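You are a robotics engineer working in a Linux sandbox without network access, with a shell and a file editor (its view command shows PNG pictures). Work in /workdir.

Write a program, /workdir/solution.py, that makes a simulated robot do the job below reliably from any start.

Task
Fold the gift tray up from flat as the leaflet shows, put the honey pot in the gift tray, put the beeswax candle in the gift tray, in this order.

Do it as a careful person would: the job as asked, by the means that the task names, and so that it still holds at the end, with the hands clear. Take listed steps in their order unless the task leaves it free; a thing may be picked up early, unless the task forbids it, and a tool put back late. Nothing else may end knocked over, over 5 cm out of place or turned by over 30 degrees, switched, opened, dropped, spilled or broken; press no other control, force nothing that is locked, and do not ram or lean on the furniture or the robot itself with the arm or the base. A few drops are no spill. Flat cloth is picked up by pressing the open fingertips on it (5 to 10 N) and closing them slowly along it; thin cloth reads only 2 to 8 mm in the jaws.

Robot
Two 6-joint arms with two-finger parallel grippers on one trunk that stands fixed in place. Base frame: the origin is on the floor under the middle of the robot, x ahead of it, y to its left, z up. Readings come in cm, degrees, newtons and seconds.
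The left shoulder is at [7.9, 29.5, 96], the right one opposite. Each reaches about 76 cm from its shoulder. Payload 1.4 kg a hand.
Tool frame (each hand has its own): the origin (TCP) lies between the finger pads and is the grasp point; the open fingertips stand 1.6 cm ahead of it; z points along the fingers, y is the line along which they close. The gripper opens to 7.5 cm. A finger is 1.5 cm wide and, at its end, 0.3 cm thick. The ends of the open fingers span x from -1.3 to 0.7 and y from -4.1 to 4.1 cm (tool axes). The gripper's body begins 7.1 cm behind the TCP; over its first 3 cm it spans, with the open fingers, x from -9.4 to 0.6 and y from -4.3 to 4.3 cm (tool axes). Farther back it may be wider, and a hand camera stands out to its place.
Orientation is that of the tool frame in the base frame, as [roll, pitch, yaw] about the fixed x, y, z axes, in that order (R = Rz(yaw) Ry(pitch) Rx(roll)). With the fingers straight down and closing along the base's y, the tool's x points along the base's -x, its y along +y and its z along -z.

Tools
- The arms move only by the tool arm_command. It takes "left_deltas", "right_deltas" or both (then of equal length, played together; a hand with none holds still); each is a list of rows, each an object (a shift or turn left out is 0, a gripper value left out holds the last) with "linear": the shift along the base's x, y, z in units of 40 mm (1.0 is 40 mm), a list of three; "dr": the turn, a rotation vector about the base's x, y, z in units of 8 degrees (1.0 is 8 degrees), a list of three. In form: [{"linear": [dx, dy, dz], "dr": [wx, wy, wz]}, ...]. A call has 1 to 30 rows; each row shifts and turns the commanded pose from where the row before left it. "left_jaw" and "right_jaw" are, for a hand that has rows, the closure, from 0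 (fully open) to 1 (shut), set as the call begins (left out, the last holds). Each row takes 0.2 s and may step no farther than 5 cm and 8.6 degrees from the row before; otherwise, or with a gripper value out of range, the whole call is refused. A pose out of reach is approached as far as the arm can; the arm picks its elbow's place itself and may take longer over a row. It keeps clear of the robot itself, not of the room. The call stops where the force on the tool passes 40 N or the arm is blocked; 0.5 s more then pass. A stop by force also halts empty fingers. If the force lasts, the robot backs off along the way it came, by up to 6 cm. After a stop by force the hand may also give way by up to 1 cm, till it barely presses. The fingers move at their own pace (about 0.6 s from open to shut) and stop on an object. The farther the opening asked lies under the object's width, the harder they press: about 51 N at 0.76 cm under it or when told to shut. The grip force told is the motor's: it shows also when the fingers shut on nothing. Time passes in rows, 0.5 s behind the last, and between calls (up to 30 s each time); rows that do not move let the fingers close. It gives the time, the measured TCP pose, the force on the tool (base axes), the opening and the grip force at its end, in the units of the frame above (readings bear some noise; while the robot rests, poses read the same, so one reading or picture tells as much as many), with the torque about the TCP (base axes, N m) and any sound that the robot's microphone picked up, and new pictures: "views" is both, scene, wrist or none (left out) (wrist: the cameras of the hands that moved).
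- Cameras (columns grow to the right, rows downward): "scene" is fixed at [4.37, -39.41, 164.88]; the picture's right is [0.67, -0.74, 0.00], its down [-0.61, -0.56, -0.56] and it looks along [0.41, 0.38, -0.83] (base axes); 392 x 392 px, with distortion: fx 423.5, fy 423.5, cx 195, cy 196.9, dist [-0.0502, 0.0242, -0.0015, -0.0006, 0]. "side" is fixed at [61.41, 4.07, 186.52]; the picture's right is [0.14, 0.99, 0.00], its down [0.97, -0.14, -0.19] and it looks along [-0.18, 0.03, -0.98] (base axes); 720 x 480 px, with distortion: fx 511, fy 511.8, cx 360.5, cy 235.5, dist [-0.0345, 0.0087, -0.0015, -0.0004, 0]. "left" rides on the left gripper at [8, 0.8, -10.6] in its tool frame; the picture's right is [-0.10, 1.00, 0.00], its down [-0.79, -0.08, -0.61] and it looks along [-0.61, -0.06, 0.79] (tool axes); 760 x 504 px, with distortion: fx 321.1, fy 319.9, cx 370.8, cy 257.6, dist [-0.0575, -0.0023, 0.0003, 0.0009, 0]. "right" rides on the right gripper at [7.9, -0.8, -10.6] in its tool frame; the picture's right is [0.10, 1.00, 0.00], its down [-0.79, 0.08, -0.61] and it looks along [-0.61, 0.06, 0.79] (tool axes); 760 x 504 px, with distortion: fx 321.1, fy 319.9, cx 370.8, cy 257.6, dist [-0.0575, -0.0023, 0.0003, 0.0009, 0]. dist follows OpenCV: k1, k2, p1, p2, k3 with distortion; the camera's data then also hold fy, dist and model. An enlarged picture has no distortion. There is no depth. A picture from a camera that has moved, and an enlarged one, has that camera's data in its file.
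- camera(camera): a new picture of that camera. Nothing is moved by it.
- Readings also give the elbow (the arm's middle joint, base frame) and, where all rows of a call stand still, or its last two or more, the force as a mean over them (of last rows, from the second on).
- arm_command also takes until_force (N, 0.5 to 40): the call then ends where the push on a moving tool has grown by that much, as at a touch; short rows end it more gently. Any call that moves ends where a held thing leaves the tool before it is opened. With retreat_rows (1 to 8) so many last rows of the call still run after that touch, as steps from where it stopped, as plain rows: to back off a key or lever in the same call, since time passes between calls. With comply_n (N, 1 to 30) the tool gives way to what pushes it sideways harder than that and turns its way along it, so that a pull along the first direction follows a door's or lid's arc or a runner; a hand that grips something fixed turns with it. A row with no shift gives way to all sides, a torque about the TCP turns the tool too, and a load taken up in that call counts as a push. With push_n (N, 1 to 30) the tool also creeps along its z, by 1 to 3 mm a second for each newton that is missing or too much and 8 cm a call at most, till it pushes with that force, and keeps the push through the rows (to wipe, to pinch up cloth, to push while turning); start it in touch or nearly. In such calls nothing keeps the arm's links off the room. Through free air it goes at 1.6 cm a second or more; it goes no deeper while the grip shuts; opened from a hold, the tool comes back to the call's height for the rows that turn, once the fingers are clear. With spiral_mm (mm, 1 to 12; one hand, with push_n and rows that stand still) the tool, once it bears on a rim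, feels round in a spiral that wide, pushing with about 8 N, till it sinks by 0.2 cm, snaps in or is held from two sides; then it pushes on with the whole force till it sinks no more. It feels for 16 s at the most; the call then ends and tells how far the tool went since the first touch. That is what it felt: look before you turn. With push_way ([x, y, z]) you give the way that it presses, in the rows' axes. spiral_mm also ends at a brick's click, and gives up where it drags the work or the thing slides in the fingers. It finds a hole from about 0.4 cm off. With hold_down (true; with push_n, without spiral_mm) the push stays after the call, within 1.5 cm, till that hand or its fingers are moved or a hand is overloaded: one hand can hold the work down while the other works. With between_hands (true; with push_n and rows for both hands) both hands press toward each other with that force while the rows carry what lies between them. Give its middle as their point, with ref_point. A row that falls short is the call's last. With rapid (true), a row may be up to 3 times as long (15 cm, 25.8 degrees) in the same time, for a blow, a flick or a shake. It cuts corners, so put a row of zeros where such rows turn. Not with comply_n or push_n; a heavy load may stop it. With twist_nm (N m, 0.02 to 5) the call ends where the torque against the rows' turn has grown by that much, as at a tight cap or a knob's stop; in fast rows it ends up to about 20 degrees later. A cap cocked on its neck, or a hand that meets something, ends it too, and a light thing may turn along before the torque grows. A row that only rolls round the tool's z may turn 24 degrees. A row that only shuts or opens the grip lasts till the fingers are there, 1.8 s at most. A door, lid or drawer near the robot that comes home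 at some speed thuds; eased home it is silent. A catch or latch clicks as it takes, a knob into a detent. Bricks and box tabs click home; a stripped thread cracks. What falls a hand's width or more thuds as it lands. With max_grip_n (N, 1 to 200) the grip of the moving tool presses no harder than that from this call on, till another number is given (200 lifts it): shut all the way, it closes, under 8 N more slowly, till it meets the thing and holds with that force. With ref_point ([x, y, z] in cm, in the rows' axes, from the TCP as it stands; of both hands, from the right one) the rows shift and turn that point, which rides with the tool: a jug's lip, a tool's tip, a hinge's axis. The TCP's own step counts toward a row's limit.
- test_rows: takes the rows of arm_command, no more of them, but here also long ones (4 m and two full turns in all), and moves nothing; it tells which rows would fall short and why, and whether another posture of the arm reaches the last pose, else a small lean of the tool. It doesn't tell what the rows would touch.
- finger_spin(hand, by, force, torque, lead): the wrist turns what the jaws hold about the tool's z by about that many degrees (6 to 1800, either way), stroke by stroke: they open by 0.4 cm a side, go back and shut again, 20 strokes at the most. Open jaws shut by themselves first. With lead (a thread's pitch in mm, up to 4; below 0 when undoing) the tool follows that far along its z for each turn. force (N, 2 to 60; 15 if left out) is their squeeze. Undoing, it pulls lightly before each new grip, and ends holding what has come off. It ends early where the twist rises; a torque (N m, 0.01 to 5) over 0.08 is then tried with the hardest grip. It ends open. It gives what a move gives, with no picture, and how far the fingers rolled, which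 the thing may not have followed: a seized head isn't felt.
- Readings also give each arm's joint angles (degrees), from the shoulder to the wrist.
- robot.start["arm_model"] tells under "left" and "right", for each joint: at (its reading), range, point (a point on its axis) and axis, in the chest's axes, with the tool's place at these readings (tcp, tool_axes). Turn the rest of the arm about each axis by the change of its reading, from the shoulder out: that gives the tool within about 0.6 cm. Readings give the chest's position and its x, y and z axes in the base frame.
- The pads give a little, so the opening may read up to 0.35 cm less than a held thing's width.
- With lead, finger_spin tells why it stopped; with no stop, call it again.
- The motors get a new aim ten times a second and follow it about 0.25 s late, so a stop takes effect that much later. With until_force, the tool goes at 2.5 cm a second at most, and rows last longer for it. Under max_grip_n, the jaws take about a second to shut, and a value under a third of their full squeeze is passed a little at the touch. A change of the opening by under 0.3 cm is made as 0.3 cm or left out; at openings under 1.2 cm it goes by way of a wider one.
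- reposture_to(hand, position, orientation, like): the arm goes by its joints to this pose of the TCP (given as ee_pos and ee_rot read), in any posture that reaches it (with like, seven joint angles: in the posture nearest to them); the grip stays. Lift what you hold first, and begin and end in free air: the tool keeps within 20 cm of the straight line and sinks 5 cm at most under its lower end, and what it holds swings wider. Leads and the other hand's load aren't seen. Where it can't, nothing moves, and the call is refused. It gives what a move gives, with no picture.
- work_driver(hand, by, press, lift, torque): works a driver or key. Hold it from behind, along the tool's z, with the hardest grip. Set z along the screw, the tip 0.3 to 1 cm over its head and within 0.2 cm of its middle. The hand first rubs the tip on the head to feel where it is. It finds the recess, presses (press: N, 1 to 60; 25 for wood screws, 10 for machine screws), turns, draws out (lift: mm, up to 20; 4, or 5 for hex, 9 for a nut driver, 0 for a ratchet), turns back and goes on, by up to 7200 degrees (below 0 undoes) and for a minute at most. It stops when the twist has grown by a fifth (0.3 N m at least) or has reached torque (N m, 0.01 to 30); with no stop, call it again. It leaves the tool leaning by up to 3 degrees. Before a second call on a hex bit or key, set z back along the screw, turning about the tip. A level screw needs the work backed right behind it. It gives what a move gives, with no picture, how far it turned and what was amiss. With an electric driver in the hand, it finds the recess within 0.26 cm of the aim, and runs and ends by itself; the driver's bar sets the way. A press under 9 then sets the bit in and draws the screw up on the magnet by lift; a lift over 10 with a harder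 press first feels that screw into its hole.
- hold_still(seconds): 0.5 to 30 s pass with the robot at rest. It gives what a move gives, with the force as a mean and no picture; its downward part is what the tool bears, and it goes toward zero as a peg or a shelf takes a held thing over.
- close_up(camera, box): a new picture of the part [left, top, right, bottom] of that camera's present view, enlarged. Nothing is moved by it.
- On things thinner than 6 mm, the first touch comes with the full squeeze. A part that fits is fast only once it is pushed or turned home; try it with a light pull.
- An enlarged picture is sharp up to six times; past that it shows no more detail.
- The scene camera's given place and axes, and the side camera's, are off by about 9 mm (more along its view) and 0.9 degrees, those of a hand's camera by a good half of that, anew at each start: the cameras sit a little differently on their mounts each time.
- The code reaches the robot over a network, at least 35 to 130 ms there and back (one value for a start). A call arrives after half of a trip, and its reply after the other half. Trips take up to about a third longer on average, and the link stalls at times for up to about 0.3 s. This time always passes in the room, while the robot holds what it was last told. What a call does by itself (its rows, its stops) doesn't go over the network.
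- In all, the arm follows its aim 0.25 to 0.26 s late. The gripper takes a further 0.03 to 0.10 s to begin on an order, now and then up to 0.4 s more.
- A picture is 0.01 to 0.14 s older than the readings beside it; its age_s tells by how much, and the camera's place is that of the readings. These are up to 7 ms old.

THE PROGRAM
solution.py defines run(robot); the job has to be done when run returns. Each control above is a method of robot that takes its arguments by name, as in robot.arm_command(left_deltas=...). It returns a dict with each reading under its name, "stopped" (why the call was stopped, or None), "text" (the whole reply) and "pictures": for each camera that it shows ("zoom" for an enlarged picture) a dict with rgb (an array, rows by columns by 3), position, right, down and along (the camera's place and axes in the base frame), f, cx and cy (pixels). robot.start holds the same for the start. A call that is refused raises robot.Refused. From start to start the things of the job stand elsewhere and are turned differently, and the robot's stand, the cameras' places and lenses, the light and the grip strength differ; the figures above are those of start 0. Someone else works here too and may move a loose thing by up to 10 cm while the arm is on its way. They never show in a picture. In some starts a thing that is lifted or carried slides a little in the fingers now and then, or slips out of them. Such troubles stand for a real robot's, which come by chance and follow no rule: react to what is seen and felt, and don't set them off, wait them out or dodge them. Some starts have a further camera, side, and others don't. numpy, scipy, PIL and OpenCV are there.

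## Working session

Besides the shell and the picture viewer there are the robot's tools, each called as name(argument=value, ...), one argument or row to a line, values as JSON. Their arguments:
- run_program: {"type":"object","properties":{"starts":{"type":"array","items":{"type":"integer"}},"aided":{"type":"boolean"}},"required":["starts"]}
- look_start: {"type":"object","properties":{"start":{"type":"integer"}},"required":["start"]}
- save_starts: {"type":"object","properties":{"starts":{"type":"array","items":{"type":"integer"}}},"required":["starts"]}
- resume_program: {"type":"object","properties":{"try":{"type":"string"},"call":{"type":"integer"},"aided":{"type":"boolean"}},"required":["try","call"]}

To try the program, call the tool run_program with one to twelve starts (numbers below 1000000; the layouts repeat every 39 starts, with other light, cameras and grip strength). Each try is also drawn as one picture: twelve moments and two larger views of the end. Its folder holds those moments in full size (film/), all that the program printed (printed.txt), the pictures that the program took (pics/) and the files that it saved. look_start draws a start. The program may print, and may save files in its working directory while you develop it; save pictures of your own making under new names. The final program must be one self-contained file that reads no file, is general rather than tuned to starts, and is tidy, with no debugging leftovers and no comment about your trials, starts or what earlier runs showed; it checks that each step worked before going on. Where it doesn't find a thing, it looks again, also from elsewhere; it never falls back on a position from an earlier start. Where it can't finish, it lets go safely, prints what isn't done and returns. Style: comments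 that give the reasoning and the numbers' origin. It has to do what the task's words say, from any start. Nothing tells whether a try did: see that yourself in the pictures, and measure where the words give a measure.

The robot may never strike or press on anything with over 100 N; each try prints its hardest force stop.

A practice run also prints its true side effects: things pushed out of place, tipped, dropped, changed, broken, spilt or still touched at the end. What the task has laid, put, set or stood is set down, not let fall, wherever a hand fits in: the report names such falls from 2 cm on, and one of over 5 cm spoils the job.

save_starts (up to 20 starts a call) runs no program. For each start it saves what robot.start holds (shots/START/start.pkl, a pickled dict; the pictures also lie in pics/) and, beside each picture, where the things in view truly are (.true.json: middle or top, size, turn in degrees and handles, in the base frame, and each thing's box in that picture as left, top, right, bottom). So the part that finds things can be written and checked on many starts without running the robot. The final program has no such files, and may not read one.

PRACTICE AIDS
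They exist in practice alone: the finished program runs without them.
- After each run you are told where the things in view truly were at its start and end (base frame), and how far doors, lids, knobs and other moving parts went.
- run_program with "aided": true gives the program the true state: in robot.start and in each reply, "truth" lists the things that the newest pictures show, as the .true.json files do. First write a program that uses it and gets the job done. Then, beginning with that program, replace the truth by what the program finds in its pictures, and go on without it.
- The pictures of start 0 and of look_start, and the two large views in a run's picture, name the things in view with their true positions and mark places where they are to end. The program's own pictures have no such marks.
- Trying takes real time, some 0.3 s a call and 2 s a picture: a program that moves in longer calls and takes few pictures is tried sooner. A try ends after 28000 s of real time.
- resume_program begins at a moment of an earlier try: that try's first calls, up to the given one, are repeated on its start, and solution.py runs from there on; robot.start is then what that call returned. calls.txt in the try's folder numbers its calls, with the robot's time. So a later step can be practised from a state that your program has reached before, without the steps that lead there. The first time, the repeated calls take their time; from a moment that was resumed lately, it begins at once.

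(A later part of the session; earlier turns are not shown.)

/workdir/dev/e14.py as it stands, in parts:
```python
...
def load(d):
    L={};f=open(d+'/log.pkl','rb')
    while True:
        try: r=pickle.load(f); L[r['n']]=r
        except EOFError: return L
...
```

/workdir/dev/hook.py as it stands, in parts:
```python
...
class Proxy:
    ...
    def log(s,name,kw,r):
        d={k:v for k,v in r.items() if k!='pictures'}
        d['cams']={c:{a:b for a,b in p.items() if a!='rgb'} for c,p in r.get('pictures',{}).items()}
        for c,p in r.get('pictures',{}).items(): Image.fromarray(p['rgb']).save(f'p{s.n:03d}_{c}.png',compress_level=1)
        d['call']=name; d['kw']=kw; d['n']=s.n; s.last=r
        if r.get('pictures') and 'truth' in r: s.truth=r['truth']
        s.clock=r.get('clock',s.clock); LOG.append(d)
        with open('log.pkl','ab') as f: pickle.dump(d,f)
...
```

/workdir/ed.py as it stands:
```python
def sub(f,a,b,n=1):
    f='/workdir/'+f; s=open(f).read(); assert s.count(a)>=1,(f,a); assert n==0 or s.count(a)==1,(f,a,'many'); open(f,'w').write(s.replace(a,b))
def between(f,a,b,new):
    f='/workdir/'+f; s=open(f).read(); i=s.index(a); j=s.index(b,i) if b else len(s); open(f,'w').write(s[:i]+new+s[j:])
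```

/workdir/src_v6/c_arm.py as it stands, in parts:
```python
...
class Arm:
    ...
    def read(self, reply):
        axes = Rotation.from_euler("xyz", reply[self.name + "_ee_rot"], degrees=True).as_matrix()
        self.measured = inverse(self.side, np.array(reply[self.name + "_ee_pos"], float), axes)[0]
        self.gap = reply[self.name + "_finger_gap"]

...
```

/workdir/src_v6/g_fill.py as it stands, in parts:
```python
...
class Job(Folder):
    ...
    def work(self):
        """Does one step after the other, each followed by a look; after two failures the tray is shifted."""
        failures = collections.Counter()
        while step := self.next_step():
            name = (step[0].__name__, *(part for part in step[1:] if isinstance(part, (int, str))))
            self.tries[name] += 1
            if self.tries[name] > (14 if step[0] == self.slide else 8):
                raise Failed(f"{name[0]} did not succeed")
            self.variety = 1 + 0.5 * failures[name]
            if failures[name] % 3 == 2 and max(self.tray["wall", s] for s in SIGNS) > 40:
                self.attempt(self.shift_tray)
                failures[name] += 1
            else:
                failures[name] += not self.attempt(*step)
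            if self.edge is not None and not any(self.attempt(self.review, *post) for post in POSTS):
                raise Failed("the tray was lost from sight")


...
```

```bash
cd /workdir; sed -n '1,/=== step 20 /p' runs/068_start92/out.txt | grep -E "test|===|choose|>>>" | cut -c1-150 | uniq -c; python3 - <<'E'
import pickle
f=open('/workdir/runs/068_start92/log.pkl','rb'); n=0
try:
    while True:
        d=pickle.load(f)
        if d['call']=='test_rows' and n<3: print(d['n'],d['text'][:700]); n+=1
except EOFError: pass
E
```

```text
      1 === step 16 call 312 t550
      1 >>> roll_end [-1]
      1    test left  (row 6: the arm would meet the robot's body; short by 5.6 cm and 0.0 d
      1    test left  (row 5: the arm would meet the robot's body; short by 3.3 cm and 0.0 d
      1    test left  (row 6: the arm would meet the robot's body; short by 6.3 cm and 0.0 d
      1    test left  (row 7: the arm would meet the robot's body; short by 6.3 cm and 12.0 
      1    test left  (row 7: the arm would meet the robot's body; short by 5.5 cm and 11.0 
      1    test left  (row 7: the arm would meet the robot's body; short by 4.0 cm and 8.0 d
      1    test left  (row 7: the arm would meet the robot's body; short by 4.1 cm and 8.0 d
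      1    test left  (row 7: the arm would meet the robot's body; short by 6.6 cm and 13.0 
      1    test left  (row 7: the arm would meet the robot's body; short by 6.7 cm and 13.0 
      1    test left  (row 7: the arm would meet the robot's body; short by 6.2 cm and 12.0 
      1    test left  (row 5: the arm would meet the robot's body; short by 4.4 cm and 0.0 d
      1    test left  (row 6: the arm would meet the robot's body; short by 4.4 cm and 0.0 d
      1    test left  (row 6: the arm would meet the robot's body; short by 4.9 cm and 9.0 d
      1    test left  (row 6: the arm would meet the robot's body; short by 6.1 cm and 0.0 d
      1    test left  (row 7: the arm would meet the robot's body; short by 5.2 cm and 10.0 
      1    test left  (row 7: the arm would meet the robot's body; short by 4.3 cm and 8.0 d
      1    test left  (row 7: the arm would meet the robot's body; short by 2.7 cm and 5.0 d
      1    test left  (row 7: the arm would meet the robot's body; short by 3.1 cm and 6.0 d
      2    test left  (row 7: the arm would meet the robot's body; short by 5.6 cm and 11.0 
      1    test left  (row 7: the arm would meet the robot's body; short by 4.1 cm and 7.0 d
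      1    test left  (row 5: the arm would meet the robot's body; short by 4.1 cm and 0.0 d
      1    test left  (row 7: the arm would meet the robot's body; short by 4.8 cm and 9.0 d
      1    test left  (row 7: the arm would meet the robot's body; short by 5.9 cm and 11.0 
      1    test left  (row 6: the arm would meet the robot's body; short by 4.7 cm and 9.0 d
      1    test left  (row 7: the arm would meet the robot's body; short by 2.8 cm and 5.0 d
      1    test left  (row 7: the arm would meet the robot's body; short by 3.8 cm and 7.0 d
      1    test left  (row 6: the arm would meet the robot's body; short by 3.6 cm and 7.0 d
      1 FAILED no posture was found to roll an end roll_end:1671 pin:1526 choose:2012 choose:1031
      1 === step 17 call 349 t566
      1 >>> roll_end [-1]
      1    test left  (row 6: the arm would meet the robot's body; short by 5.6 cm and 0.0 d
      1    test left  (row 7: the arm would meet the robot's body; short by 5.6 cm and 11.0 
      1    test left  (row 5: the arm would meet the robot's body; short by 3.3 cm and 0.0 d
      1    test left  (row 7: the arm would meet the robot's body; short by 6.5 cm and 13.0 
      1    test left  (row 7: the arm would meet the robot's body; short by 4.3 cm and 8.0 d
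      1    test left  (row 7: the arm would meet the robot's body; short by 6.9 cm and 14.0 
      1    test left  (row 7: the arm would meet the robot's body; short by 6.8 cm and 14.0 
      1    test left  (row 6: the arm would meet the robot's body; short by 6.3 cm and 0.0 d
      1    test left  (row 7: the arm would meet the robot's body; short by 4.2 cm and 8.0 d
      1    test left  (row 5: the arm would meet the robot's body; short by 4.3 cm and 0.0 d
      1    test left  (row 6: the arm would meet the robot's body; short by 4.4 cm and 0.0 d
      1    test left  (row 6: the arm would meet the robot's body; short by 1.5 cm and 0.0 d
      1    test left  (row 6: the arm would meet the robot's body; short by 5.0 cm and 10.0 
      1    test left  (row 7: the arm would meet the robot's body; short by 4.5 cm and 9.0 d
      1    test left  (row 7: the arm would meet the robot's body; short by 5.3 cm and 10.0 
      1    test left  (row 5: the arm would meet the robot's body; short by 4.1 cm and 0.0 d
      1    test left  (row 7: the arm would meet the robot's body; short by 4.2 cm and 8.0 d
      1    test left  (row 7: the arm would meet the robot's body; short by 5.9 cm and 12.0 
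      1    test left  (row 7: the arm would meet the robot's body; short by 5.8 cm and 11.0 
      1    test left  (row 6: the arm would meet the robot's body; short by 6.1 cm and 0.0 d
      1    test left  (row 7: the arm would meet the robot's body; short by 3.0 cm and 6.0 d
      1    test left  (row 7: the arm would meet the robot's body; short by 3.2 cm and 6.0 d
      1    test left  (row 7: the arm would meet the robot's body; short by 5.0 cm and 10.0 
      1    test left  (row 7: the arm would meet the robot's body; short by 6.0 cm and 11.0 
      1    test left  (row 7: the arm would meet the robot's body; short by 2.9 cm and 5.0 d
      1    test left  (row 7: the arm would meet the robot's body; short by 3.9 cm and 7.0 d
      1 FAILED no posture was found to roll an end roll_end:1671 pin:1526 choose:2012 choose:1031
      1 === step 18 call 384 t584
      1 >>> shift_tray []
      1    choose drag the tray 170 best 6.3 took 6.3 [('wall', 1)] l cam89 tilt15 way-82 r cam168 tilt35 way90
      1 === step 19 call 397 t604
      1 >>> roll_end [-1]
      1    test left  (row 6: the arm would meet the robot's body; short by 0.7 cm and 1.0 d
      1    test left  (row 7: the arm would meet the robot's body; short by 3.4 cm and 7.0 d
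      1    test left  (row 7: the arm would meet the robot's body; short by 2.7 cm and 5.0 d
      1    test left  (row 7: the arm would meet the robot's body; short by 0.6 cm and 1.0 d
      1    test left  (row 8: the arm would meet the robot's body; short by 1.3 cm and 3.0 d
      1    choose roll an end 4989 best 0.5 took 0.2 [] r cam-180 tilt0 way0 l cam-152 tilt35 way-30
      1 === step 20 call 442 t681
313 left hand would fall short: row 6, 7, 8, 9, 10, 11, 12, 13, 14, 15, 16, 17, 18 (row 6: the arm would meet the robot's body; short by 5.6 cm and 0.0 degrees; no clear posture reaches the last pose from here; it does with the tool turned by [-28.0, -2.0, -11.0] degrees about the base axes)
314 left hand would fall short: row 5, 6, 7, 8, 9, 10, 11, 12, 13, 14, 15, 16, 17 (row 5: the arm would meet the robot's body; short by 3.3 cm and 0.0 degrees; no clear posture reaches the last pose from here; it does with the tool turned by [0.0, 15.0, -3.0] degrees about the base axes)
315 left hand would fall short: row 6, 7, 8, 9, 10, 11, 12, 13, 14, 15, 16, 17, 18 (row 6: the arm would meet the robot's body; short by 6.3 cm and 0.0 degrees; no clear posture reaches the last pose from here; it does with the tool turned by [0.0, 30.0, -2.0] degrees about the base axes)
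```

```bash
cd /workdir && python3 - <<'E'
exec(open('/workdir/ed.py').read())
sub('src/g_fill.py','''            if self.tries[name] > (14 if step[0] == self.slide else 8):''','''            if self.tries[name] > (14 if step[0] == self.slide else 11):''')
E
python3 mk.py 45
```

```text
(no output)
```

run_program(
  starts=[98,99,102,103,104,109,111,112,115,131],
  aided=true,
)

```text
start 98: the program ran to its end; ended at 757 s after 412 calls; force stops 0; side effects: none; picture: runs/069_start98/film.png
truly, at the start (base frame, cm): gift tray middle [46.4, 8.5, 74.1], turned -94.0 degrees; honey pot middle [45.1, 33.7, 77.2], turned -98.0 degrees; gift tray inside top [46.8, 8.5, 74.3], turned -94.0 degrees; beeswax candle middle [48.0, -22.7, 76.7], turned -96.0 degrees; gift tray left front ear middle [39.0, 20.0, 74.1], turned to -0.0 degrees (shut 90.0, open 0.0); gift tray left wall top middle [47.4, 22.9, 74.1], turned to -0.0 degrees (shut 90.0, open 0.0); gift tray left inner wall middle [47.6, 25.9, 74.1], turned to -0.0 degrees (shut 90.0, open 0.0); gift tray left outer wall middle [47.2, 20.0, 74.1], turned to 0.0 degrees (shut 90.0, open 0.0); gift tray front wall middle [38.1, 9.0, 74.1], turned to -0.0 degrees (shut 90.0, open 0.0); gift tray left back ear middle [55.3, 18.9, 74.1], turned to 0.0 degrees (shut 90.0, open 0.0); gift tray back wall middle [54.7, 7.9, 74.1], turned to -0.0 degrees (shut 90.0, open 0.0); gift tray right front ear middle [37.5, -1.9, 74.1], turned to -0.0 degrees (shut 90.0, open 0.0); gift tray right outer wall middle [45.6, -3.0, 74.1], turned to 0.0 degrees (shut 90.0, open 0.0); gift tray right wall top middle [45.4, -6.0, 74.1], turned to -0.0 degrees (shut 90.0, open 0.0); gift tray right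 back ear middle [53.8, -3.0, 74.1], turned to -0.0 degrees (shut 90.0, open 0.0); gift tray right inner wall middle [45.2, -8.9, 74.1], turned to -0.0 degrees (shut 90.0, open 0.0)
truly, at the end (base frame, cm): gift tray middle [38.2, -0.4, 74.1], turned -92.0 degrees; honey pot middle [38.4, 2.6, 77.5], turned -178.0 degrees; gift tray inside top [38.6, -0.4, 74.3], turned -92.0 degrees; beeswax candle middle [38.2, -3.7, 77.0], turned -96.0 degrees; gift tray right wall top middle [38.0, -8.9, 79.5], turned to 87.1 degrees (shut 90.0, open 0.0); gift tray left wall top middle [38.5, 8.1, 79.5], turned to 88.3 degrees (shut 90.0, open 0.0); gift tray right outer wall middle [38.0, -9.2, 76.8], turned to 89.5 degrees (shut 90.0, open 0.0); gift tray left outer wall middle [38.5, 8.5, 76.8], turned to 89.4 degrees (shut 90.0, open 0.0); gift tray right inner wall middle [38.0, -8.5, 76.9], turned to 92.1 degrees (shut 90.0, open 0.0); gift tray left front ear middle [35.3, 8.2, 76.7], turned to 89.5 degrees (shut 90.0, open 0.0); gift tray left inner wall middle [38.5, 7.7, 76.9], turned to 90.9 degrees (shut 90.0, open 0.0); gift tray right front ear middle [34.8, -8.8, 76.7], turned to 89.5 degrees (shut 90.0, open 0.0); gift tray right back ear middle [41.2, -9.0, 76.7], turned to 89.5 degrees (shut 90.0, open 0.0); gift tray left back ear middle [41.7, 8.0, 76.7], turned to 89.5 degrees (shut 90.0, open 0.0); gift tray front wall middle [32.6, -0.2, 76.8], turned to 89.4 degrees (shut 90.0, open 0.0); gift tray back wall middle [43.9, -0.6, 76.8], turned to 89.4 degrees (shut 90.0, open 0.0)
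truly, parts that move: gift tray left front ear turns from 90 (shut) to 0 (open) degrees: -0 at the start, -29.5 to 155.4 on the way, 89.5 at the end; gift tray left wall top turns from 90 (shut) to 0 (open) degrees: -0 at the start, -0 to 99.6 on the way, 88.3 at the end; gift tray left inner wall turns from 90 (shut) to 0 (open) degrees: -0 at the start, -0 to 111.6 on the way, 90.9 at the end; gift tray left outer wall turns from 90 (shut) to 0 (open) degrees: 0 at the start, -0.1 to 90.6 on the way, 89.4 at the end; gift tray front wall turns from 90 (shut) to 0 (open) degrees: -0 at the start, -0 to 147.3 on the way, 89.4 at the end; gift tray left back ear turns from 90 (shut) to 0 (open) degrees: 0 at the start, -35.3 to 155.2 on the way, 89.5 at the end; gift tray back wall turns from 90 (shut) to 0 (open) degrees: -0 at the start, -0 to 148.7 on the way, 89.4 at the end; gift tray right front ear turns from 90 (shut) to 0 (open) degrees: -0 at the start, -29.5 to 157.3 on the way, 89.5 at the end
finished after 20 steps

start 99: the program ran to its end; ended at 753 s after 409 calls; force stops 0; side effects: none; picture: runs/069_start99/film.png
truly, at the start (base frame, cm): gift tray middle [41.9, 1.5, 74.1], turned 112.0 degrees; honey pot middle [48.3, 39.0, 77.2], turned -80.0 degrees; gift tray inside top [41.6, 1.4, 74.3], turned 112.0 degrees; beeswax candle middle [46.1, -27.7, 76.7], turned -83.0 degrees; gift tray right inner wall middle [35.5, 17.7, 74.1], turned to -0.0 degrees (shut 90.0, open 0.0); gift tray left inner wall middle [48.4, -14.7, 74.1], turned to -0.0 degrees (shut 90.0, open 0.0); gift tray right wall top middle [36.6, 15.0, 74.1], turned to -0.0 degrees (shut 90.0, open 0.0); gift tray left back ear middle [38.4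, -11.7, 74.1], turned to 0.0 degrees (shut 90.0, open 0.0)
truly, at the end (base frame, cm): gift tray middle [38.5, 0.6, 74.1], turned -91.0 degrees; honey pot middle [38.7, 4.2, 77.5], turned 180.0 degrees; gift tray inside top [38.9, 0.5, 74.3], turned -91.0 degrees; beeswax candle middle [38.5, -2.9, 77.0], turned -84.0 degrees; gift tray left wall top middle [38.6, 9.1, 79.5], turned to 87.3 degrees (shut 90.0, open 0.0); gift tray right wall top middle [38.4, -8.0, 79.5], turned to 87.0 degrees (shut 90.0, open 0.0); gift tray left outer wall middle [38.6, 9.4, 76.8], turned to 89.5 degrees (shut 90.0, open 0.0); gift tray left inner wall middle [38.6, 8.7, 76.9], turned to 91.9 degrees (shut 90.0, open 0.0); gift tray right outer wall middle [38.4, -8.3, 76.8], turned to 89.5 degrees (shut 90.0, open 0.0); gift tray left front ear middle [35.4, 9.1, 76.7], turned to 89.5 degrees (shut 90.0, open 0.0); gift tray right inner wall middle [38.4, -7.6, 76.9], turned to 92.2 degrees (shut 90.0, open 0.0); gift tray right front ear middle [35.2, -7.9, 76.7], turned to 89.5 degrees (shut 90.0, open 0.0); gift tray left back ear middle [41.8, 9.0, 76.7], turned to 89.5 degrees (shut 90.0, open 0.0); gift tray right back ear middle [41.6, -8.0, 76.7], turned to 89.5 degrees (shut 90.0, open 0.0); gift tray front wall middle [32.8, 0.6, 76.8], turned to 89.4 degrees (shut 90.0, open 0.0); gift tray back wall middle [44.2, 0.5, 76.8], turned to 89.4 degrees (shut 90.0, open 0.0)
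truly, parts that move: gift tray right inner wall turns from 90 (shut) to 0 (open) degrees: -0 at the start, -0 to 110.6 on the way, 92.2 at the end; gift tray left inner wall turns from 90 (shut) to 0 (open) degrees: -0 at the start, -0 to 106.6 on the way, 91.9 at the end; gift tray right wall top turns from 90 (shut) to 0 (open) degrees: -0 at the start, -0.1 to 99.8 on the way, 87 at the end; gift tray left back ear turns from 90 (shut) to 0 (open) degrees: 0 at the start, -73 to 155 on the way, 89.5 at the end; gift tray right front ear turns from 90 (shut) to 0 (open) degrees: -0 at the start, -31.1 to 156.4 on the way, 89.5 at the end; gift tray right outer wall turns from 90 (shut) to 0 (open) degrees: 0 at the start, -3.7 to 90.5 on the way, 89.5 at the end; gift tray left wall top turns from 90 (shut) to 0 (open) degrees: -0 at the start, -0 to 99.7 on the way, 87.3 at the end; gift tray left outer wall turns from 90 (shut) to 0 (open) degrees: 0 at the start, 0 to 90.6 on the way, 89.5 at the end
finished after 19 steps

start 102: the program ran to its end; ended at 710 s after 392 calls; force stops 0; side effects: none; picture: runs/069_start102/film.png
truly, at the start (base frame, cm): gift tray middle [51.2, 7.3, 74.1], turned -63.0 degrees; honey pot middle [59.0, 31.5, 77.2], turned -112.0 degrees; gift tray inside top [51.6, 7.5, 74.3], turned -63.0 degrees; beeswax candle middle [55.6, -30.4, 76.7], turned -127.0 degrees; gift tray left inner wall middle [43.3, 22.8, 74.1], turned to -0.0 degrees (shut 90.0, open 0.0); gift tray left wall top middle [44.7, 20.2, 74.1], turned to -0.0 degrees (shut 90.0, open 0.0)
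truly, at the end (base frame, cm): gift tray middle [40.7, 0.8, 74.1], turned 91.0 degrees; honey pot middle [41.1, 5.3, 77.5], turned 150.0 degrees; gift tray inside top [40.3, 0.8, 74.3], turned 91.0 degrees; beeswax candle middle [40.8, -2.5, 77.0], turned -127.0 degrees; gift tray left wall top middle [40.8, -7.7, 79.5], turned to 87.3 degrees (shut 90.0, open 0.0); gift tray right wall top middle [40.7, 9.4, 79.5], turned to 88.7 degrees (shut 90.0, open 0.0); gift tray left outer wall middle [40.8, -8.0, 76.8], turned to 89.5 degrees (shut 90.0, open 0.0); gift tray left inner wall middle [40.8, -7.3, 76.9], turned to 91.9 degrees (shut 90.0, open 0.0); gift tray right outer wall middle [40.7, 9.7, 76.8], turned to 89.5 degrees (shut 90.0, open 0.0); gift tray left back ear middle [37.7, -7.7, 76.6], turned to 89.5 degrees (shut 90.0, open 0.0); gift tray right inner wall middle [40.7, 9.0, 76.9], turned to 90.5 degrees (shut 90.0, open 0.0); gift tray left front ear middle [44.0, -7.6, 76.7], turned to 89.5 degrees (shut 90.0, open 0.0); gift tray right back ear middle [37.5, 9.3, 76.6], turned to 89.5 degrees (shut 90.0, open 0.0); gift tray right front ear middle [43.9, 9.4, 76.7], turned to 89.5 degrees (shut 90.0, open 0.0); gift tray back wall middle [35.1, 0.8, 76.8], turned to 90.6 degrees (shut 90.0, open 0.0); gift tray front wall middle [46.4, 0.9, 76.8], turned to 89.4 degrees (shut 90.0, open 0.0)
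truly, parts that move: gift tray left inner wall turns from 90 (shut) to 0 (open) degrees: -0 at the start, -0 to 108.5 on the way, 91.9 at the end; gift tray left wall top turns from 90 (shut) to 0 (open) degrees: -0 at the start, -0 to 99.7 on the way, 87.3 at the end; gift tray left outer wall turns from 90 (shut) to 0 (open) degrees: 0 at the start, -3.7 to 90.5 on the way, 89.5 at the end; gift tray left front ear turns from 90 (shut) to 0 (open) degrees: -0 at the start, -70.6 to 152.9 on the way, 89.5 at the end; gift tray left back ear turns from 90 (shut) to 0 (open) degrees: 0 at the start, -64.5 to 156 on the way, 89.5 at the end; gift tray right front ear turns from 90 (shut) to 0 (open) degrees: -0 at the start, -70.6 to 152.6 on the way, 89.5 at the end; gift tray front wall turns from 90 (shut) to 0 (open) degrees: -0 at the start, -0 to 158.6 on the way, 89.4 at the end; gift tray back wall turns from 90 (shut) to 0 (open) degrees: -0 at the start, -0 to 156.7 on the way, 90.6 at the end
finished after 19 steps

start 103: the program ran to its end; ended at 769 s after 443 calls; force stops 0; side effects: none; picture: runs/069_start103/film.png
truly, at the start (base frame, cm): gift tray middle [37.9, 3.3, 74.1], turned -122.0 degrees; honey pot middle [41.7, 35.5, 77.2], turned -75.0 degrees; gift tray inside top [38.2, 3.1, 74.3], turned -122.0 degrees; beeswax candle middle [38.7, -29.1, 76.7], turned -88.0 degrees; gift tray right wall top middle [30.2, -8.9, 74.1], turned to -0.0 degrees (shut 90.0, open 0.0); gift tray right inner wall middle [28.6, -11.4, 74.1], turned to -0.0 degrees (shut 90.0, open 0.0); gift tray right outer wall middle [31.7, -6.4, 74.1], turned to 0.0 degrees (shut 90.0, open 0.0); gift tray right front ear middle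 [25.1, -1.6, 74.1], turned to -0.0 degrees (shut 90.0, open 0.0); gift tray right back ear middle [38.9, -10.3, 74.1], turned to -0.0 degrees (shut 90.0, open 0.0); gift tray front wall middle [30.8, 7.7, 74.1], turned to -0.0 degrees (shut 90.0, open 0.0); gift tray left front ear middle [36.8, 17.0, 74.1], turned to -0.0 degrees (shut 90.0, open 0.0); gift tray back wall middle [44.9, -1.1, 74.1], turned to -0.0 degrees (shut 90.0, open 0.0); gift tray left outer wall middle [44.0, 13.1, 74.1], turned to 0.0 degrees (shut 90.0, open 0.0); gift tray left wall top middle [45.6, 15.6, 74.1], turned to -0.0 degrees (shut 90.0, open 0.0); gift tray left inner wall middle [47.1, 18.1, 74.1], turned to -0.0 degrees (shut 90.0, open 0.0); gift tray left back ear middle [50.6, 8.3, 74.1], turned to 0.0 degrees (shut 90.0, open 0.0)
truly, at the end (base frame, cm): gift tray middle [38.3, -0.2, 74.1], turned -93.0 degrees; honey pot middle [38.7, 3.2, 77.5], turned -175.0 degrees; gift tray inside top [38.7, -0.2, 74.3], turned -93.0 degrees; beeswax candle middle [38.1, -3.5, 77.0], turned -87.0 degrees; gift tray right wall top middle [37.8, -8.7, 79.5], turned to 88.7 degrees (shut 90.0, open 0.0); gift tray left wall top middle [38.7, 8.4, 79.5], turned to 87.2 degrees (shut 90.0, open 0.0); gift tray right outer wall middle [37.8, -9.0, 76.8], turned to 89.5 degrees (shut 90.0, open 0.0); gift tray right inner wall middle [37.9, -8.3, 76.9], turned to 90.5 degrees (shut 90.0, open 0.0); gift tray right front ear middle [34.6, -8.5, 76.7], turned to 89.5 degrees (shut 90.0, open 0.0); gift tray left outer wall middle [38.7, 8.7, 76.8], turned to 89.5 degrees (shut 90.0, open 0.0); gift tray left inner wall middle [38.7, 8.0, 76.9], turned to 92.0 degrees (shut 90.0, open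 0.0); gift tray left front ear middle [35.5, 8.5, 76.7], turned to 89.5 degrees (shut 90.0, open 0.0); gift tray left back ear middle [41.9, 8.2, 76.7], turned to 89.5 degrees (shut 90.0, open 0.0); gift tray front wall middle [32.6, 0.1, 76.8], turned to 89.4 degrees (shut 90.0, open 0.0); gift tray back wall middle [43.9, -0.4, 76.8], turned to 89.4 degrees (shut 90.0, open 0.0); gift tray leaflet middle [71.0, 1.8, 87.3], turned -77.0 degrees
truly, parts that move: gift tray right wall top turns from 90 (shut) to 0 (open) degrees: -0 at the start, -1.9 to 99.9 on the way, 88.7 at the end; gift tray right inner wall turns from 90 (shut) to 0 (open) degrees: -0 at the start, -0 to 111.7 on the way, 90.5 at the end; gift tray right outer wall turns from 90 (shut) to 0 (open) degrees: 0 at the start, -3.9 to 90.6 on the way, 89.5 at the end; gift tray right front ear turns from 90 (shut) to 0 (open) degrees: -0 at the start, -41.4 to 156.5 on the way, 89.5 at the end; gift tray right back ear turns from 90 (shut) to 0 (open) degrees: -0 at the start, -72.3 to 155 on the way, 89.5 at the end; gift tray front wall turns from 90 (shut) to 0 (open) degrees: -0 at the start, -0 to 150.2 on the way, 89.4 at the end; gift tray left front ear turns from 90 (shut) to 0 (open) degrees: -0 at the start, -41.4 to 155.7 on the way, 89.5 at the end; gift tray back wall turns from 90 (shut) to 0 (open) degrees: -0 at the start, -0 to 159.1 on the way, 89.4 at the end
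finished after 20 steps

start 104: the program ran to its end; ended at 721 s after 406 calls; force stops 0; side effects: none; picture: runs/069_start104/film.png
truly, at the start (base frame, cm): gift tray middle [37.5, 0.0, 74.1], turned 90.0 degrees; honey pot middle [44.4, 38.1, 77.2], turned -116.0 degrees; gift tray inside top [37.1, 0.0, 74.3], turned 90.0 degrees; beeswax candle middle [41.9, -25.0, 76.7], turned -80.0 degrees; gift tray right inner wall middle [37.4, 17.4, 74.1], turned to -0.0 degrees (shut 90.0, open 0.0); gift tray right wall top middle [37.4, 14.4, 74.1], turned to -0.0 degrees (shut 90.0, open 0.0); gift tray right outer wall middle [37.4, 11.5, 74.1], turned to 0.0 degrees (shut 90.0, open 0.0); gift tray right back ear middle [29.3, 10.9, 74.1], turned to -0.0 degrees (shut 90.0, open 0.0); gift tray right front ear middle [45.6, 11.0, 74.1], turned to -0.0 degrees (shut 90.0, open 0.0); gift tray back wall middle [29.2, -0.1, 74.1], turned to -0.0 degrees (shut 90.0, open 0.0); gift tray front wall middle [45.8, 0.0, 74.1], turned to -0.0 degrees (shut 90.0, open 0.0); gift tray left inner wall middle [37.6, -17.5, 74.1], turned to -0.0 degrees (shut 90.0, open 0.0); gift tray left wall top middle [37.6, -14.5, 74.1], turned to -0.0 degrees (shut 90.0, open 0.0); gift tray left back ear middle [29.4, -11.1, 74.1], turned to 0.0 degrees (shut 90.0, open 0.0); gift tray left outer wall middle [37.6, -11.5, 74.1], turned to 0.0 degrees (shut 90.0, open 0.0); gift tray left front ear middle [45.7, -11.0, 74.1], turned to -0.0 degrees (shut 90.0, open 0.0)
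truly, at the end (base frame, cm): gift tray middle [36.6, 1.1, 74.1], turned -93.0 degrees; honey pot middle [37.0, 4.6, 77.5], turned 164.0 degrees; gift tray inside top [37.0, 1.1, 74.3], turned -93.0 degrees; beeswax candle middle [36.3, -2.2, 77.0], turned -80.0 degrees; gift tray right wall top middle [36.1, -7.4, 79.4], turned to 90.8 degrees (shut 90.0, open 0.0); gift tray left wall top middle [37.0, 9.6, 79.5], turned to 88.2 degrees (shut 90.0, open 0.0); gift tray right outer wall middle [36.1, -7.7, 76.8], turned to 89.5 degrees (shut 90.0, open 0.0); gift tray left outer wall middle [37.0, 10.0, 76.8], turned to 89.5 degrees (shut 90.0, open 0.0); gift tray right inner wall middle [36.2, -7.0, 76.8], turned to 88.5 degrees (shut 90.0, open 0.0); gift tray left front ear middle [33.8, 9.8, 76.7], turned to 89.5 degrees (shut 90.0, open 0.0); gift tray left inner wall middle [37.0, 9.2, 76.9], turned to 91.1 degrees (shut 90.0, open 0.0); gift tray right front ear middle [32.9, -7.2, 76.7], turned to 89.5 degrees (shut 90.0, open 0.0); gift tray right back ear middle [39.3, -7.5, 76.7], turned to 89.5 degrees (shut 90.0, open 0.0); gift tray left back ear middle [40.2, 9.5, 76.7], turned to 89.5 degrees (shut 90.0, open 0.0); gift tray front wall middle [30.9, 1.4, 76.8], turned to 89.4 degrees (shut 90.0, open 0.0); gift tray back wall middle [42.2, 0.8, 76.8], turned to 89.4 degrees (shut 90.0, open 0.0)
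truly, parts that move: gift tray right inner wall turns from 90 (shut) to 0 (open) degrees: -0 at the start, -0 to 107.6 on the way, 88.5 at the end; gift tray right wall top turns from 90 (shut) to 0 (open) degrees: -0 at the start, -0 to 99.8 on the way, 90.8 at the end; gift tray right outer wall turns from 90 (shut) to 0 (open) degrees: 0 at the start, -4 to 90.5 on the way, 89.5 at the end; gift tray right back ear turns from 90 (shut) to 0 (open) degrees: -0 at the start, -74.5 to 155 on the way, 89.5 at the end; gift tray right front ear turns from 90 (shut) to 0 (open) degrees: -0 at the start, -39.8 to 156.1 on the way, 89.5 at the end; gift tray back wall turns from 90 (shut) to 0 (open) degrees: -0 at the start, -0 to 159.7 on the way, 89.4 at the end; gift tray front wall turns from 90 (shut) to 0 (open) degrees: -0 at the start, -0 to 149.9 on the way, 89.4 at the end; gift tray left inner wall turns from 90 (shut) to 0 (open) degrees: -0 at the start, -0 to 107.3 on the way, 91.1 at the end
finished after 20 steps

start 109: the program ran to its end; ended at 798 s after 434 calls; force stops 0; side effects: none; picture: runs/069_start109/film.png
truly, at the start (base frame, cm): gift tray middle [51.7, 3.1, 74.1], turned 124.0 degrees; honey pot middle [56.6, 34.2, 77.2], turned -83.0 degrees; gift tray inside top [51.4, 2.9, 74.3], turned 124.0 degrees; beeswax candle middle [59.8, -27.8, 76.7], turned -66.0 degrees; gift tray right inner wall middle [42.1, 17.6, 74.1], turned to -0.0 degrees (shut 90.0, open 0.0); gift tray right wall top middle [43.7, 15.1, 74.1], turned to -0.0 degrees (shut 90.0, open 0.0)
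truly, at the end (base frame, cm): gift tray middle [41.9, 0.6, 74.1], turned -83.0 degrees; honey pot middle [41.6, 4.6, 77.5], turned -161.0 degrees; gift tray inside top [42.3, 0.7, 74.3], turned -83.0 degrees; beeswax candle middle [42.5, -2.4, 77.0], turned 14.0 degrees; gift tray left wall top middle [40.8, 9.1, 79.4], turned to 92.6 degrees (shut 90.0, open 0.0); gift tray right wall top middle [43.0, -7.8, 79.5], turned to 87.2 degrees (shut 90.0, open 0.0); gift tray left outer wall middle [40.8, 9.4, 76.8], turned to 89.5 degrees (shut 90.0, open 0.0); gift tray left inner wall middle [40.9, 8.7, 76.8], turned to 86.6 degrees (shut 90.0, open 0.0); gift tray right outer wall middle [43.0, -8.2, 76.8], turned to 89.5 degrees (shut 90.0, open 0.0); gift tray right front ear middle [39.8, -8.2, 76.7], turned to 89.5 degrees (shut 90.0, open 0.0); gift tray left back ear middle [44.0, 9.5, 76.7], turned to 89.5 degrees (shut 90.0, open 0.0); gift tray right inner wall middle [42.9, -7.5, 76.9], turned to 92.0 degrees (shut 90.0, open 0.0); gift tray left front ear middle [37.7, 8.7, 76.7], turned to 89.5 degrees (shut 90.0, open 0.0); gift tray right back ear middle [46.1, -7.4, 76.7], turned to 89.5 degrees (shut 90.0, open 0.0); gift tray front wall middle [36.3, -0.1, 76.8], turned to 89.8 degrees (shut 90.0, open 0.0); gift tray back wall middle [47.5, 1.3, 76.8], turned to 89.4 degrees (shut 90.0, open 0.0)
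truly, parts that move: gift tray right inner wall turns from 90 (shut) to 0 (open) degrees: -0 at the start, -0 to 111.5 on the way, 92 at the end; gift tray right wall top turns from 90 (shut) to 0 (open) degrees: -0 at the start, -0 to 99.8 on the way, 87.2 at the end; gift tray right outer wall turns from 90 (shut) to 0 (open) degrees: 0 at the start, -3.9 to 90.5 on the way, 89.5 at the end; gift tray right front ear turns from 90 (shut) to 0 (open) degrees: -0 at the start, -48.3 to 156.2 on the way, 89.5 at the end; gift tray right back ear turns from 90 (shut) to 0 (open) degrees: -0 at the start, -72.8 to 151.7 on the way, 89.5 at the end; gift tray left back ear turns from 90 (shut) to 0 (open) degrees: 0 at the start, -72.8 to 155.1 on the way, 89.5 at the end; gift tray back wall turns from 90 (shut) to 0 (open) degrees: -0 at the start, -0 to 159.2 on the way, 89.4 at the end; gift tray left inner wall turns from 90 (shut) to 0 (open) degrees: -0 at the start, -0 to 108.3 on the way, 86.6 at the end
finished after 21 steps

start 111: the program ran to its end; ended at 758 s after 410 calls; force stops 0; side effects: none; picture: runs/069_start111/film.png
truly, at the start (base frame, cm): gift tray middle [39.6, 9.3, 74.1], turned 93.0 degrees; honey pot middle [44.6, 43.3, 77.2], turned -72.0 degrees; gift tray inside top [39.2, 9.3, 74.3], turned 93.0 degrees; beeswax candle middle [46.9, -22.8, 76.7], turned -105.0 degrees; gift tray right back ear middle [30.9, 19.8, 74.1], turned to -0.0 degrees (shut 90.0, open 0.0); gift tray right outer wall middle [39.0, 20.8, 74.1], turned to 0.0 degrees (shut 90.0, open 0.0); gift tray right wall top middle [38.8, 23.7, 74.1], turned to -0.0 degrees (shut 90.0, open 0.0); gift tray left back ear middle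 [32.0, -2.1, 74.1], turned to 0.0 degrees (shut 90.0, open 0.0); gift tray right inner wall middle [38.7, 26.7, 74.1], turned to -0.0 degrees (shut 90.0, open 0.0); gift tray left inner wall middle [40.4, -8.1, 74.1], turned to -0.0 degrees (shut 90.0, open 0.0); gift tray left wall top middle [40.3, -5.2, 74.1], turned to -0.0 degrees (shut 90.0, open 0.0); gift tray left outer wall middle [40.1, -2.2, 74.1], turned to 0.0 degrees (shut 90.0, open 0.0); gift tray back wall middle [31.3, 8.9, 74.1], turned to -0.0 degrees (shut 90.0, open 0.0); gift tray right front ear middle [47.2, 20.6, 74.1], turned to -0.0 degrees (shut 90.0, open 0.0); gift tray left front ear middle [48.3, -1.3, 74.1], turned to -0.0 degrees (shut 90.0, open 0.0); gift tray front wall middle [47.9, 9.7, 74.1], turned to -0.0 degrees (shut 90.0, open 0.0)
truly, at the end (base frame, cm): gift tray middle [37.5, 0.3, 74.1], turned -91.0 degrees; honey pot middle [37.8, 3.8, 77.5], turned -172.0 degrees; gift tray inside top [37.9, 0.3, 74.3], turned -91.0 degrees; beeswax candle middle [37.6, -2.9, 77.0], turned -105.0 degrees; gift tray right wall top middle [37.5, -8.2, 79.5], turned to 86.8 degrees (shut 90.0, open 0.0); gift tray left wall top middle [37.6, 8.8, 79.5], turned to 87.4 degrees (shut 90.0, open 0.0); gift tray right outer wall middle [37.5, -8.6, 76.8], turned to 89.5 degrees (shut 90.0, open 0.0); gift tray right inner wall middle [37.5, -7.8, 76.9], turned to 92.4 degrees (shut 90.0, open 0.0); gift tray left outer wall middle [37.6, 9.2, 76.8], turned to 89.5 degrees (shut 90.0, open 0.0); gift tray left inner wall middle [37.6, 8.4, 76.9], turned to 91.8 degrees (shut 90.0, open 0.0); gift tray left front ear middle [34.5, 8.8, 76.6], turned to 89.5 degrees (shut 90.0, open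 0.0); gift tray right back ear middle [40.7, -8.2, 76.7], turned to 89.5 degrees (shut 90.0, open 0.0); gift tray left back ear middle [40.8, 8.8, 76.7], turned to 89.5 degrees (shut 90.0, open 0.0); gift tray front wall middle [31.9, 0.4, 76.8], turned to 90.6 degrees (shut 90.0, open 0.0); gift tray back wall middle [43.2, 0.3, 76.8], turned to 89.4 degrees (shut 90.0, open 0.0); gift tray leaflet middle [74.1, 13.9, 87.3], turned -107.0 degrees
truly, parts that move: gift tray right back ear turns from 90 (shut) to 0 (open) degrees: -0 at the start, -32.3 to 154.8 on the way, 89.5 at the end; gift tray right outer wall turns from 90 (shut) to 0 (open) degrees: 0 at the start, -3.9 to 90.5 on the way, 89.5 at the end; gift tray right wall top turns from 90 (shut) to 0 (open) degrees: -0 at the start, -0 to 99.5 on the way, 86.8 at the end; gift tray left back ear turns from 90 (shut) to 0 (open) degrees: 0 at the start, -32.3 to 154.4 on the way, 89.5 at the end; gift tray right inner wall turns from 90 (shut) to 0 (open) degrees: -0 at the start, -0 to 111.1 on the way, 92.4 at the end; gift tray left inner wall turns from 90 (shut) to 0 (open) degrees: -0 at the start, -0 to 110.9 on the way, 91.8 at the end; gift tray left wall top turns from 90 (shut) to 0 (open) degrees: -0 at the start, -0 to 99.5 on the way, 87.4 at the end; gift tray left outer wall turns from 90 (shut) to 0 (open) degrees: 0 at the start, 0 to 90.5 on the way, 89.5 at the end
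finished after 20 steps

start 112: the program ran to its end; ended at 738 s after 397 calls; force stops 0; side effects: none; picture: runs/069_start112/film.png
truly, at the start (base frame, cm): gift tray middle [44.2, 13.0, 74.1], turned -106.0 degrees; honey pot middle [54.0, 37.6, 77.2], turned -121.0 degrees; gift tray inside top [44.6, 12.9, 74.3], turned -106.0 degrees; beeswax candle middle [59.3, -21.9, 76.7], turned -63.0 degrees; gift tray left front ear middle [39.5, 25.8, 74.1], turned to -0.0 degrees (shut 90.0, open 0.0); gift tray left inner wall middle [49.1, 29.7, 74.1], turned to -0.0 degrees (shut 90.0, open 0.0); gift tray left wall top middle [48.3, 26.9, 74.1], turned to -0.0 degrees (shut 90.0, open 0.0); gift tray left outer wall middle [47.5, 24.0, 74.1], turned to 0.0 degrees (shut 90.0, open 0.0); gift tray right inner wall middle [39.3, -3.7, 74.1], turned to -0.0 degrees (shut 90.0, open 0.0)
truly, at the end (base frame, cm): gift tray middle [41.5, -0.3, 74.1], turned -92.0 degrees; honey pot middle [41.7, 3.3, 77.5], turned 160.0 degrees; gift tray inside top [41.9, -0.4, 74.3], turned -92.0 degrees; beeswax candle middle [41.3, -3.9, 77.0], turned -43.0 degrees; gift tray right wall top middle [41.1, -8.9, 79.4], turned to 91.7 degrees (shut 90.0, open 0.0); gift tray left wall top middle [41.8, 8.2, 79.5], turned to 88.1 degrees (shut 90.0, open 0.0); gift tray right outer wall middle [41.1, -9.2, 76.8], turned to 89.5 degrees (shut 90.0, open 0.0); gift tray right inner wall middle [41.1, -8.5, 76.8], turned to 87.5 degrees (shut 90.0, open 0.0); gift tray left outer wall middle [41.8, 8.5, 76.8], turned to 89.5 degrees (shut 90.0, open 0.0); gift tray right front ear middle [37.9, -8.7, 76.7], turned to 89.5 degrees (shut 90.0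, open 0.0); gift tray left inner wall middle [41.8, 7.8, 76.9], turned to 91.1 degrees (shut 90.0, open 0.0); gift tray left front ear middle [38.6, 8.3, 76.7], turned to 89.5 degrees (shut 90.0, open 0.0); gift tray right back ear middle [44.3, -9.0, 76.7], turned to 89.5 degrees (shut 90.0, open 0.0); gift tray left back ear middle [45.0, 8.0, 76.7], turned to 89.5 degrees (shut 90.0, open 0.0); gift tray front wall middle [35.8, -0.1, 76.8], turned to 89.4 degrees (shut 90.0, open 0.0); gift tray back wall middle [47.1, -0.6, 76.8], turned to 89.4 degrees (shut 90.0, open 0.0)
truly, parts that move: gift tray left front ear turns from 90 (shut) to 0 (open) degrees: -0 at the start, -27.9 to 156.1 on the way, 89.5 at the end; gift tray left inner wall turns from 90 (shut) to 0 (open) degrees: -0 at the start, -0 to 111 on the way, 91.1 at the end; gift tray left wall top turns from 90 (shut) to 0 (open) degrees: -0 at the start, -0 to 99.6 on the way, 88.1 at the end; gift tray left outer wall turns from 90 (shut) to 0 (open) degrees: 0 at the start, 0 to 90.6 on the way, 89.5 at the end; gift tray right inner wall turns from 90 (shut) to 0 (open) degrees: -0 at the start, -0 to 106.1 on the way, 87.5 at the end; gift tray front wall turns from 90 (shut) to 0 (open) degrees: -0 at the start, -0 to 146.8 on the way, 89.4 at the end; gift tray left back ear turns from 90 (shut) to 0 (open) degrees: 0 at the start, -70.5 to 152.8 on the way, 89.5 at the end; gift tray back wall turns from 90 (shut) to 0 (open) degrees: -0 at the start, -0.1 to 158.6 on the way, 89.4 at the end
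finished after 19 steps

start 115: the program ran to its end; ended at 753 s after 409 calls; force stops 0; side effects: none; picture: runs/069_start115/film.png
truly, at the start (base frame, cm): gift tray middle [46.7, 0.9, 74.1], turned -97.0 degrees; honey pot middle [49.7, 31.0, 77.2], turned -93.0 degrees; gift tray inside top [47.1, 0.8, 74.3], turned -97.0 degrees; beeswax candle middle [53.0, -33.7, 76.7], turned -105.0 degrees; gift tray left front ear middle [39.9, 12.7, 74.1], turned to -0.0 degrees (shut 90.0, open 0.0); gift tray front wall middle [38.5, 1.9, 74.1], turned to -0.0 degrees (shut 90.0, open 0.0); gift tray left outer wall middle [48.1, 12.3, 74.1], turned to 0.0 degrees (shut 90.0, open 0.0); gift tray left wall top middle [48.5, 15.2, 74.1], turned to -0.0 degrees (shut 90.0, open 0.0); gift tray left inner wall middle [48.8, 18.1, 74.1], turned to -0.0 degrees (shut 90.0, open 0.0); gift tray right front ear middle [37.3, -9.0, 74.1], turned to -0.0 degrees (shut 90.0, open 0.0); gift tray left back ear middle [56.1, 10.8, 74.1], turned to 0.0 degrees (shut 90.0, open 0.0); gift tray right outer wall middle [45.3, -10.6, 74.1], turned to 0.0 degrees (shut 90.0, open 0.0); gift tray back wall middle [55.0, -0.1, 74.1], turned to -0.0 degrees (shut 90.0, open 0.0); gift tray right wall top middle [45.0, -13.5, 74.1], turned to -0.0 degrees (shut 90.0, open 0.0); gift tray right inner wall middle [44.6, -16.4, 74.1], turned to -0.0 degrees (shut 90.0, open 0.0); gift tray right back ear middle [53.5, -11.0, 74.1], turned to -0.0 degrees (shut 90.0, open 0.0)
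truly, at the end (base frame, cm): gift tray middle [38.2, -0.5, 74.1], turned -90.0 degrees; honey pot middle [38.5, 2.8, 77.5], turned 168.0 degrees; gift tray inside top [38.6, -0.5, 74.3], turned -90.0 degrees; beeswax candle middle [38.3, -3.9, 77.0], turned -86.0 degrees; gift tray left wall top middle [38.2, 8.0, 79.4], turned to 89.4 degrees (shut 90.0, open 0.0); gift tray right wall top middle [38.2, -9.0, 79.5], turned to 88.4 degrees (shut 90.0, open 0.0); gift tray left outer wall middle [38.2, 8.3, 76.8], turned to 89.4 degrees (shut 90.0, open 0.0); gift tray right outer wall middle [38.2, -9.4, 76.8], turned to 89.5 degrees (shut 90.0, open 0.0); gift tray left inner wall middle [38.2, 7.6, 76.8], turned to 89.8 degrees (shut 90.0, open 0.0); gift tray left front ear middle [35.0, 8.0, 76.7], turned to 89.5 degrees (shut 90.0, open 0.0); gift tray right inner wall middle [38.2, -8.7, 76.9], turned to 90.8 degrees (shut 90.0, open 0.0); gift tray right front ear middle [34.9, -9.0, 76.7], turned to 89.5 degrees (shut 90.0, open 0.0); gift tray left back ear middle [41.4, 8.0, 76.7], turned to 89.5 degrees (shut 90.0, open 0.0); gift tray right back ear middle [41.4, -9.0, 76.7], turned to 89.5 degrees (shut 90.0, open 0.0); gift tray front wall middle [32.5, -0.5, 76.8], turned to 89.4 degrees (shut 90.0, open 0.0); gift tray back wall middle [43.9, -0.5, 76.8], turned to 89.4 degrees (shut 90.0, open 0.0)
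truly, parts that move: gift tray left front ear turns from 90 (shut) to 0 (open) degrees: -0 at the start, -40.9 to 156.5 on the way, 89.5 at the end; gift tray front wall turns from 90 (shut) to 0 (open) degrees: -0 at the start, -0 to 150.1 on the way, 89.4 at the end; gift tray left outer wall turns from 90 (shut) to 0 (open) degrees: 0 at the start, 0 to 90.5 on the way, 89.4 at the end; gift tray left wall top turns from 90 (shut) to 0 (open) degrees: -0 at the start, -0 to 99.8 on the way, 89.4 at the end; gift tray left inner wall turns from 90 (shut) to 0 (open) degrees: -0 at the start, -0 to 107.6 on the way, 89.8 at the end; gift tray right front ear turns from 90 (shut) to 0 (open) degrees: -0 at the start, -40.9 to 156.9 on the way, 89.5 at the end; gift tray left back ear turns from 90 (shut) to 0 (open) degrees: 0 at the start, -68.8 to 155 on the way, 89.5 at the end; gift tray right outer wall turns from 90 (shut) to 0 (open) degrees: 0 at the start, -4.2 to 90.5 on the way, 89.5 at the end
finished after 20 steps

start 131: the program ran to its end; ended at 735 s after 401 calls; force stops 0; side effects: none; picture: runs/069_start131/film.png
truly, at the start (base frame, cm): gift tray middle [44.5, 13.4, 74.1], turned -53.0 degrees; honey pot middle [45.0, 48.3, 77.2], turned -102.0 degrees; gift tray inside top [44.9, 13.6, 74.3], turned -53.0 degrees; beeswax candle middle [43.2, -19.3, 76.7], turned -112.0 degrees; gift tray front wall middle [37.9, 8.4, 74.1], turned to -0.0 degrees (shut 90.0, open 0.0); gift tray right front ear middle [44.5, -0.3, 74.1], turned to -0.0 degrees (shut 90.0, open 0.0); gift tray left front ear middle [31.4, 17.3, 74.1], turned to -0.0 degrees (shut 90.0, open 0.0); gift tray right outer wall middle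 [51.4, 4.2, 74.1], turned to 0.0 degrees (shut 90.0, open 0.0); gift tray right wall top middle [53.2, 1.8, 74.1], turned to -0.0 degrees (shut 90.0, open 0.0); gift tray right inner wall middle [55.0, -0.6, 74.1], turned to -0.0 degrees (shut 90.0, open 0.0); gift tray left outer wall middle [37.7, 22.6, 74.1], turned to 0.0 degrees (shut 90.0, open 0.0); gift tray left wall top middle [35.9, 25.0, 74.1], turned to -0.0 degrees (shut 90.0, open 0.0); gift tray left inner wall middle [34.1, 27.3, 74.1], turned to -0.0 degrees (shut 90.0, open 0.0); gift tray back wall middle [51.2, 18.4, 74.1], turned to -0.0 degrees (shut 90.0, open 0.0); gift tray right back ear middle [57.6, 9.5, 74.1], turned to -0.0 degrees (shut 90.0, open 0.0); gift tray left back ear middle [44.5, 27.1, 74.1], turned to 0.0 degrees (shut 90.0, open 0.0)
truly, at the end (base frame, cm): gift tray middle [38.8, 5.4, 74.1], turned 90.0 degrees; honey pot middle [39.0, 9.2, 77.5], turned 158.0 degrees; gift tray inside top [38.4, 5.4, 74.3], turned 90.0 degrees; beeswax candle middle [39.0, 1.9, 77.0], turned -112.0 degrees; gift tray left wall top middle [38.8, -3.1, 79.4], turned to 91.8 degrees (shut 90.0, open 0.0); gift tray right wall top middle [38.8, 13.9, 79.5], turned to 87.9 degrees (shut 90.0, open 0.0); gift tray left outer wall middle [38.8, -3.5, 76.8], turned to 89.5 degrees (shut 90.0, open 0.0); gift tray right outer wall middle [38.8, 14.2, 76.8], turned to 89.5 degrees (shut 90.0, open 0.0); gift tray left inner wall middle [38.8, -2.8, 76.8], turned to 87.5 degrees (shut 90.0, open 0.0); gift tray right inner wall middle [38.8, 13.5, 76.9], turned to 91.4 degrees (shut 90.0, open 0.0); gift tray left back ear middle [35.6, -3.1, 76.7], turned to 89.5 degrees (shut 90.0, open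 0.0); gift tray right back ear middle [35.6, 13.9, 76.7], turned to 89.5 degrees (shut 90.0, open 0.0); gift tray left front ear middle [42.1, -3.1, 76.7], turned to 89.5 degrees (shut 90.0, open 0.0); gift tray back wall middle [33.2, 5.4, 76.8], turned to 89.4 degrees (shut 90.0, open 0.0); gift tray front wall middle [44.5, 5.4, 76.8], turned to 89.4 degrees (shut 90.0, open 0.0); gift tray leaflet middle [74.3, 12.2, 87.3], turned -79.0 degrees
truly, parts that move: gift tray front wall turns from 90 (shut) to 0 (open) degrees: -0 at the start, -0 to 158.6 on the way, 89.4 at the end; gift tray right front ear turns from 90 (shut) to 0 (open) degrees: -0 at the start, -70.7 to 154.2 on the way, 89.5 at the end; gift tray left front ear turns from 90 (shut) to 0 (open) degrees: -0 at the start, -70.7 to 154.1 on the way, 89.5 at the end; gift tray right outer wall turns from 90 (shut) to 0 (open) degrees: 0 at the start, -0.1 to 90.6 on the way, 89.5 at the end; gift tray right wall top turns from 90 (shut) to 0 (open) degrees: -0 at the start, -0.1 to 99.9 on the way, 87.9 at the end; gift tray right inner wall turns from 90 (shut) to 0 (open) degrees: -0 at the start, -0 to 108.4 on the way, 91.4 at the end; gift tray left outer wall turns from 90 (shut) to 0 (open) degrees: 0 at the start, -4.1 to 90.5 on the way, 89.5 at the end; gift tray left wall top turns from 90 (shut) to 0 (open) degrees: -0 at the start, -0 to 99.7 on the way, 91.8 at the end
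finished after 19 steps
```

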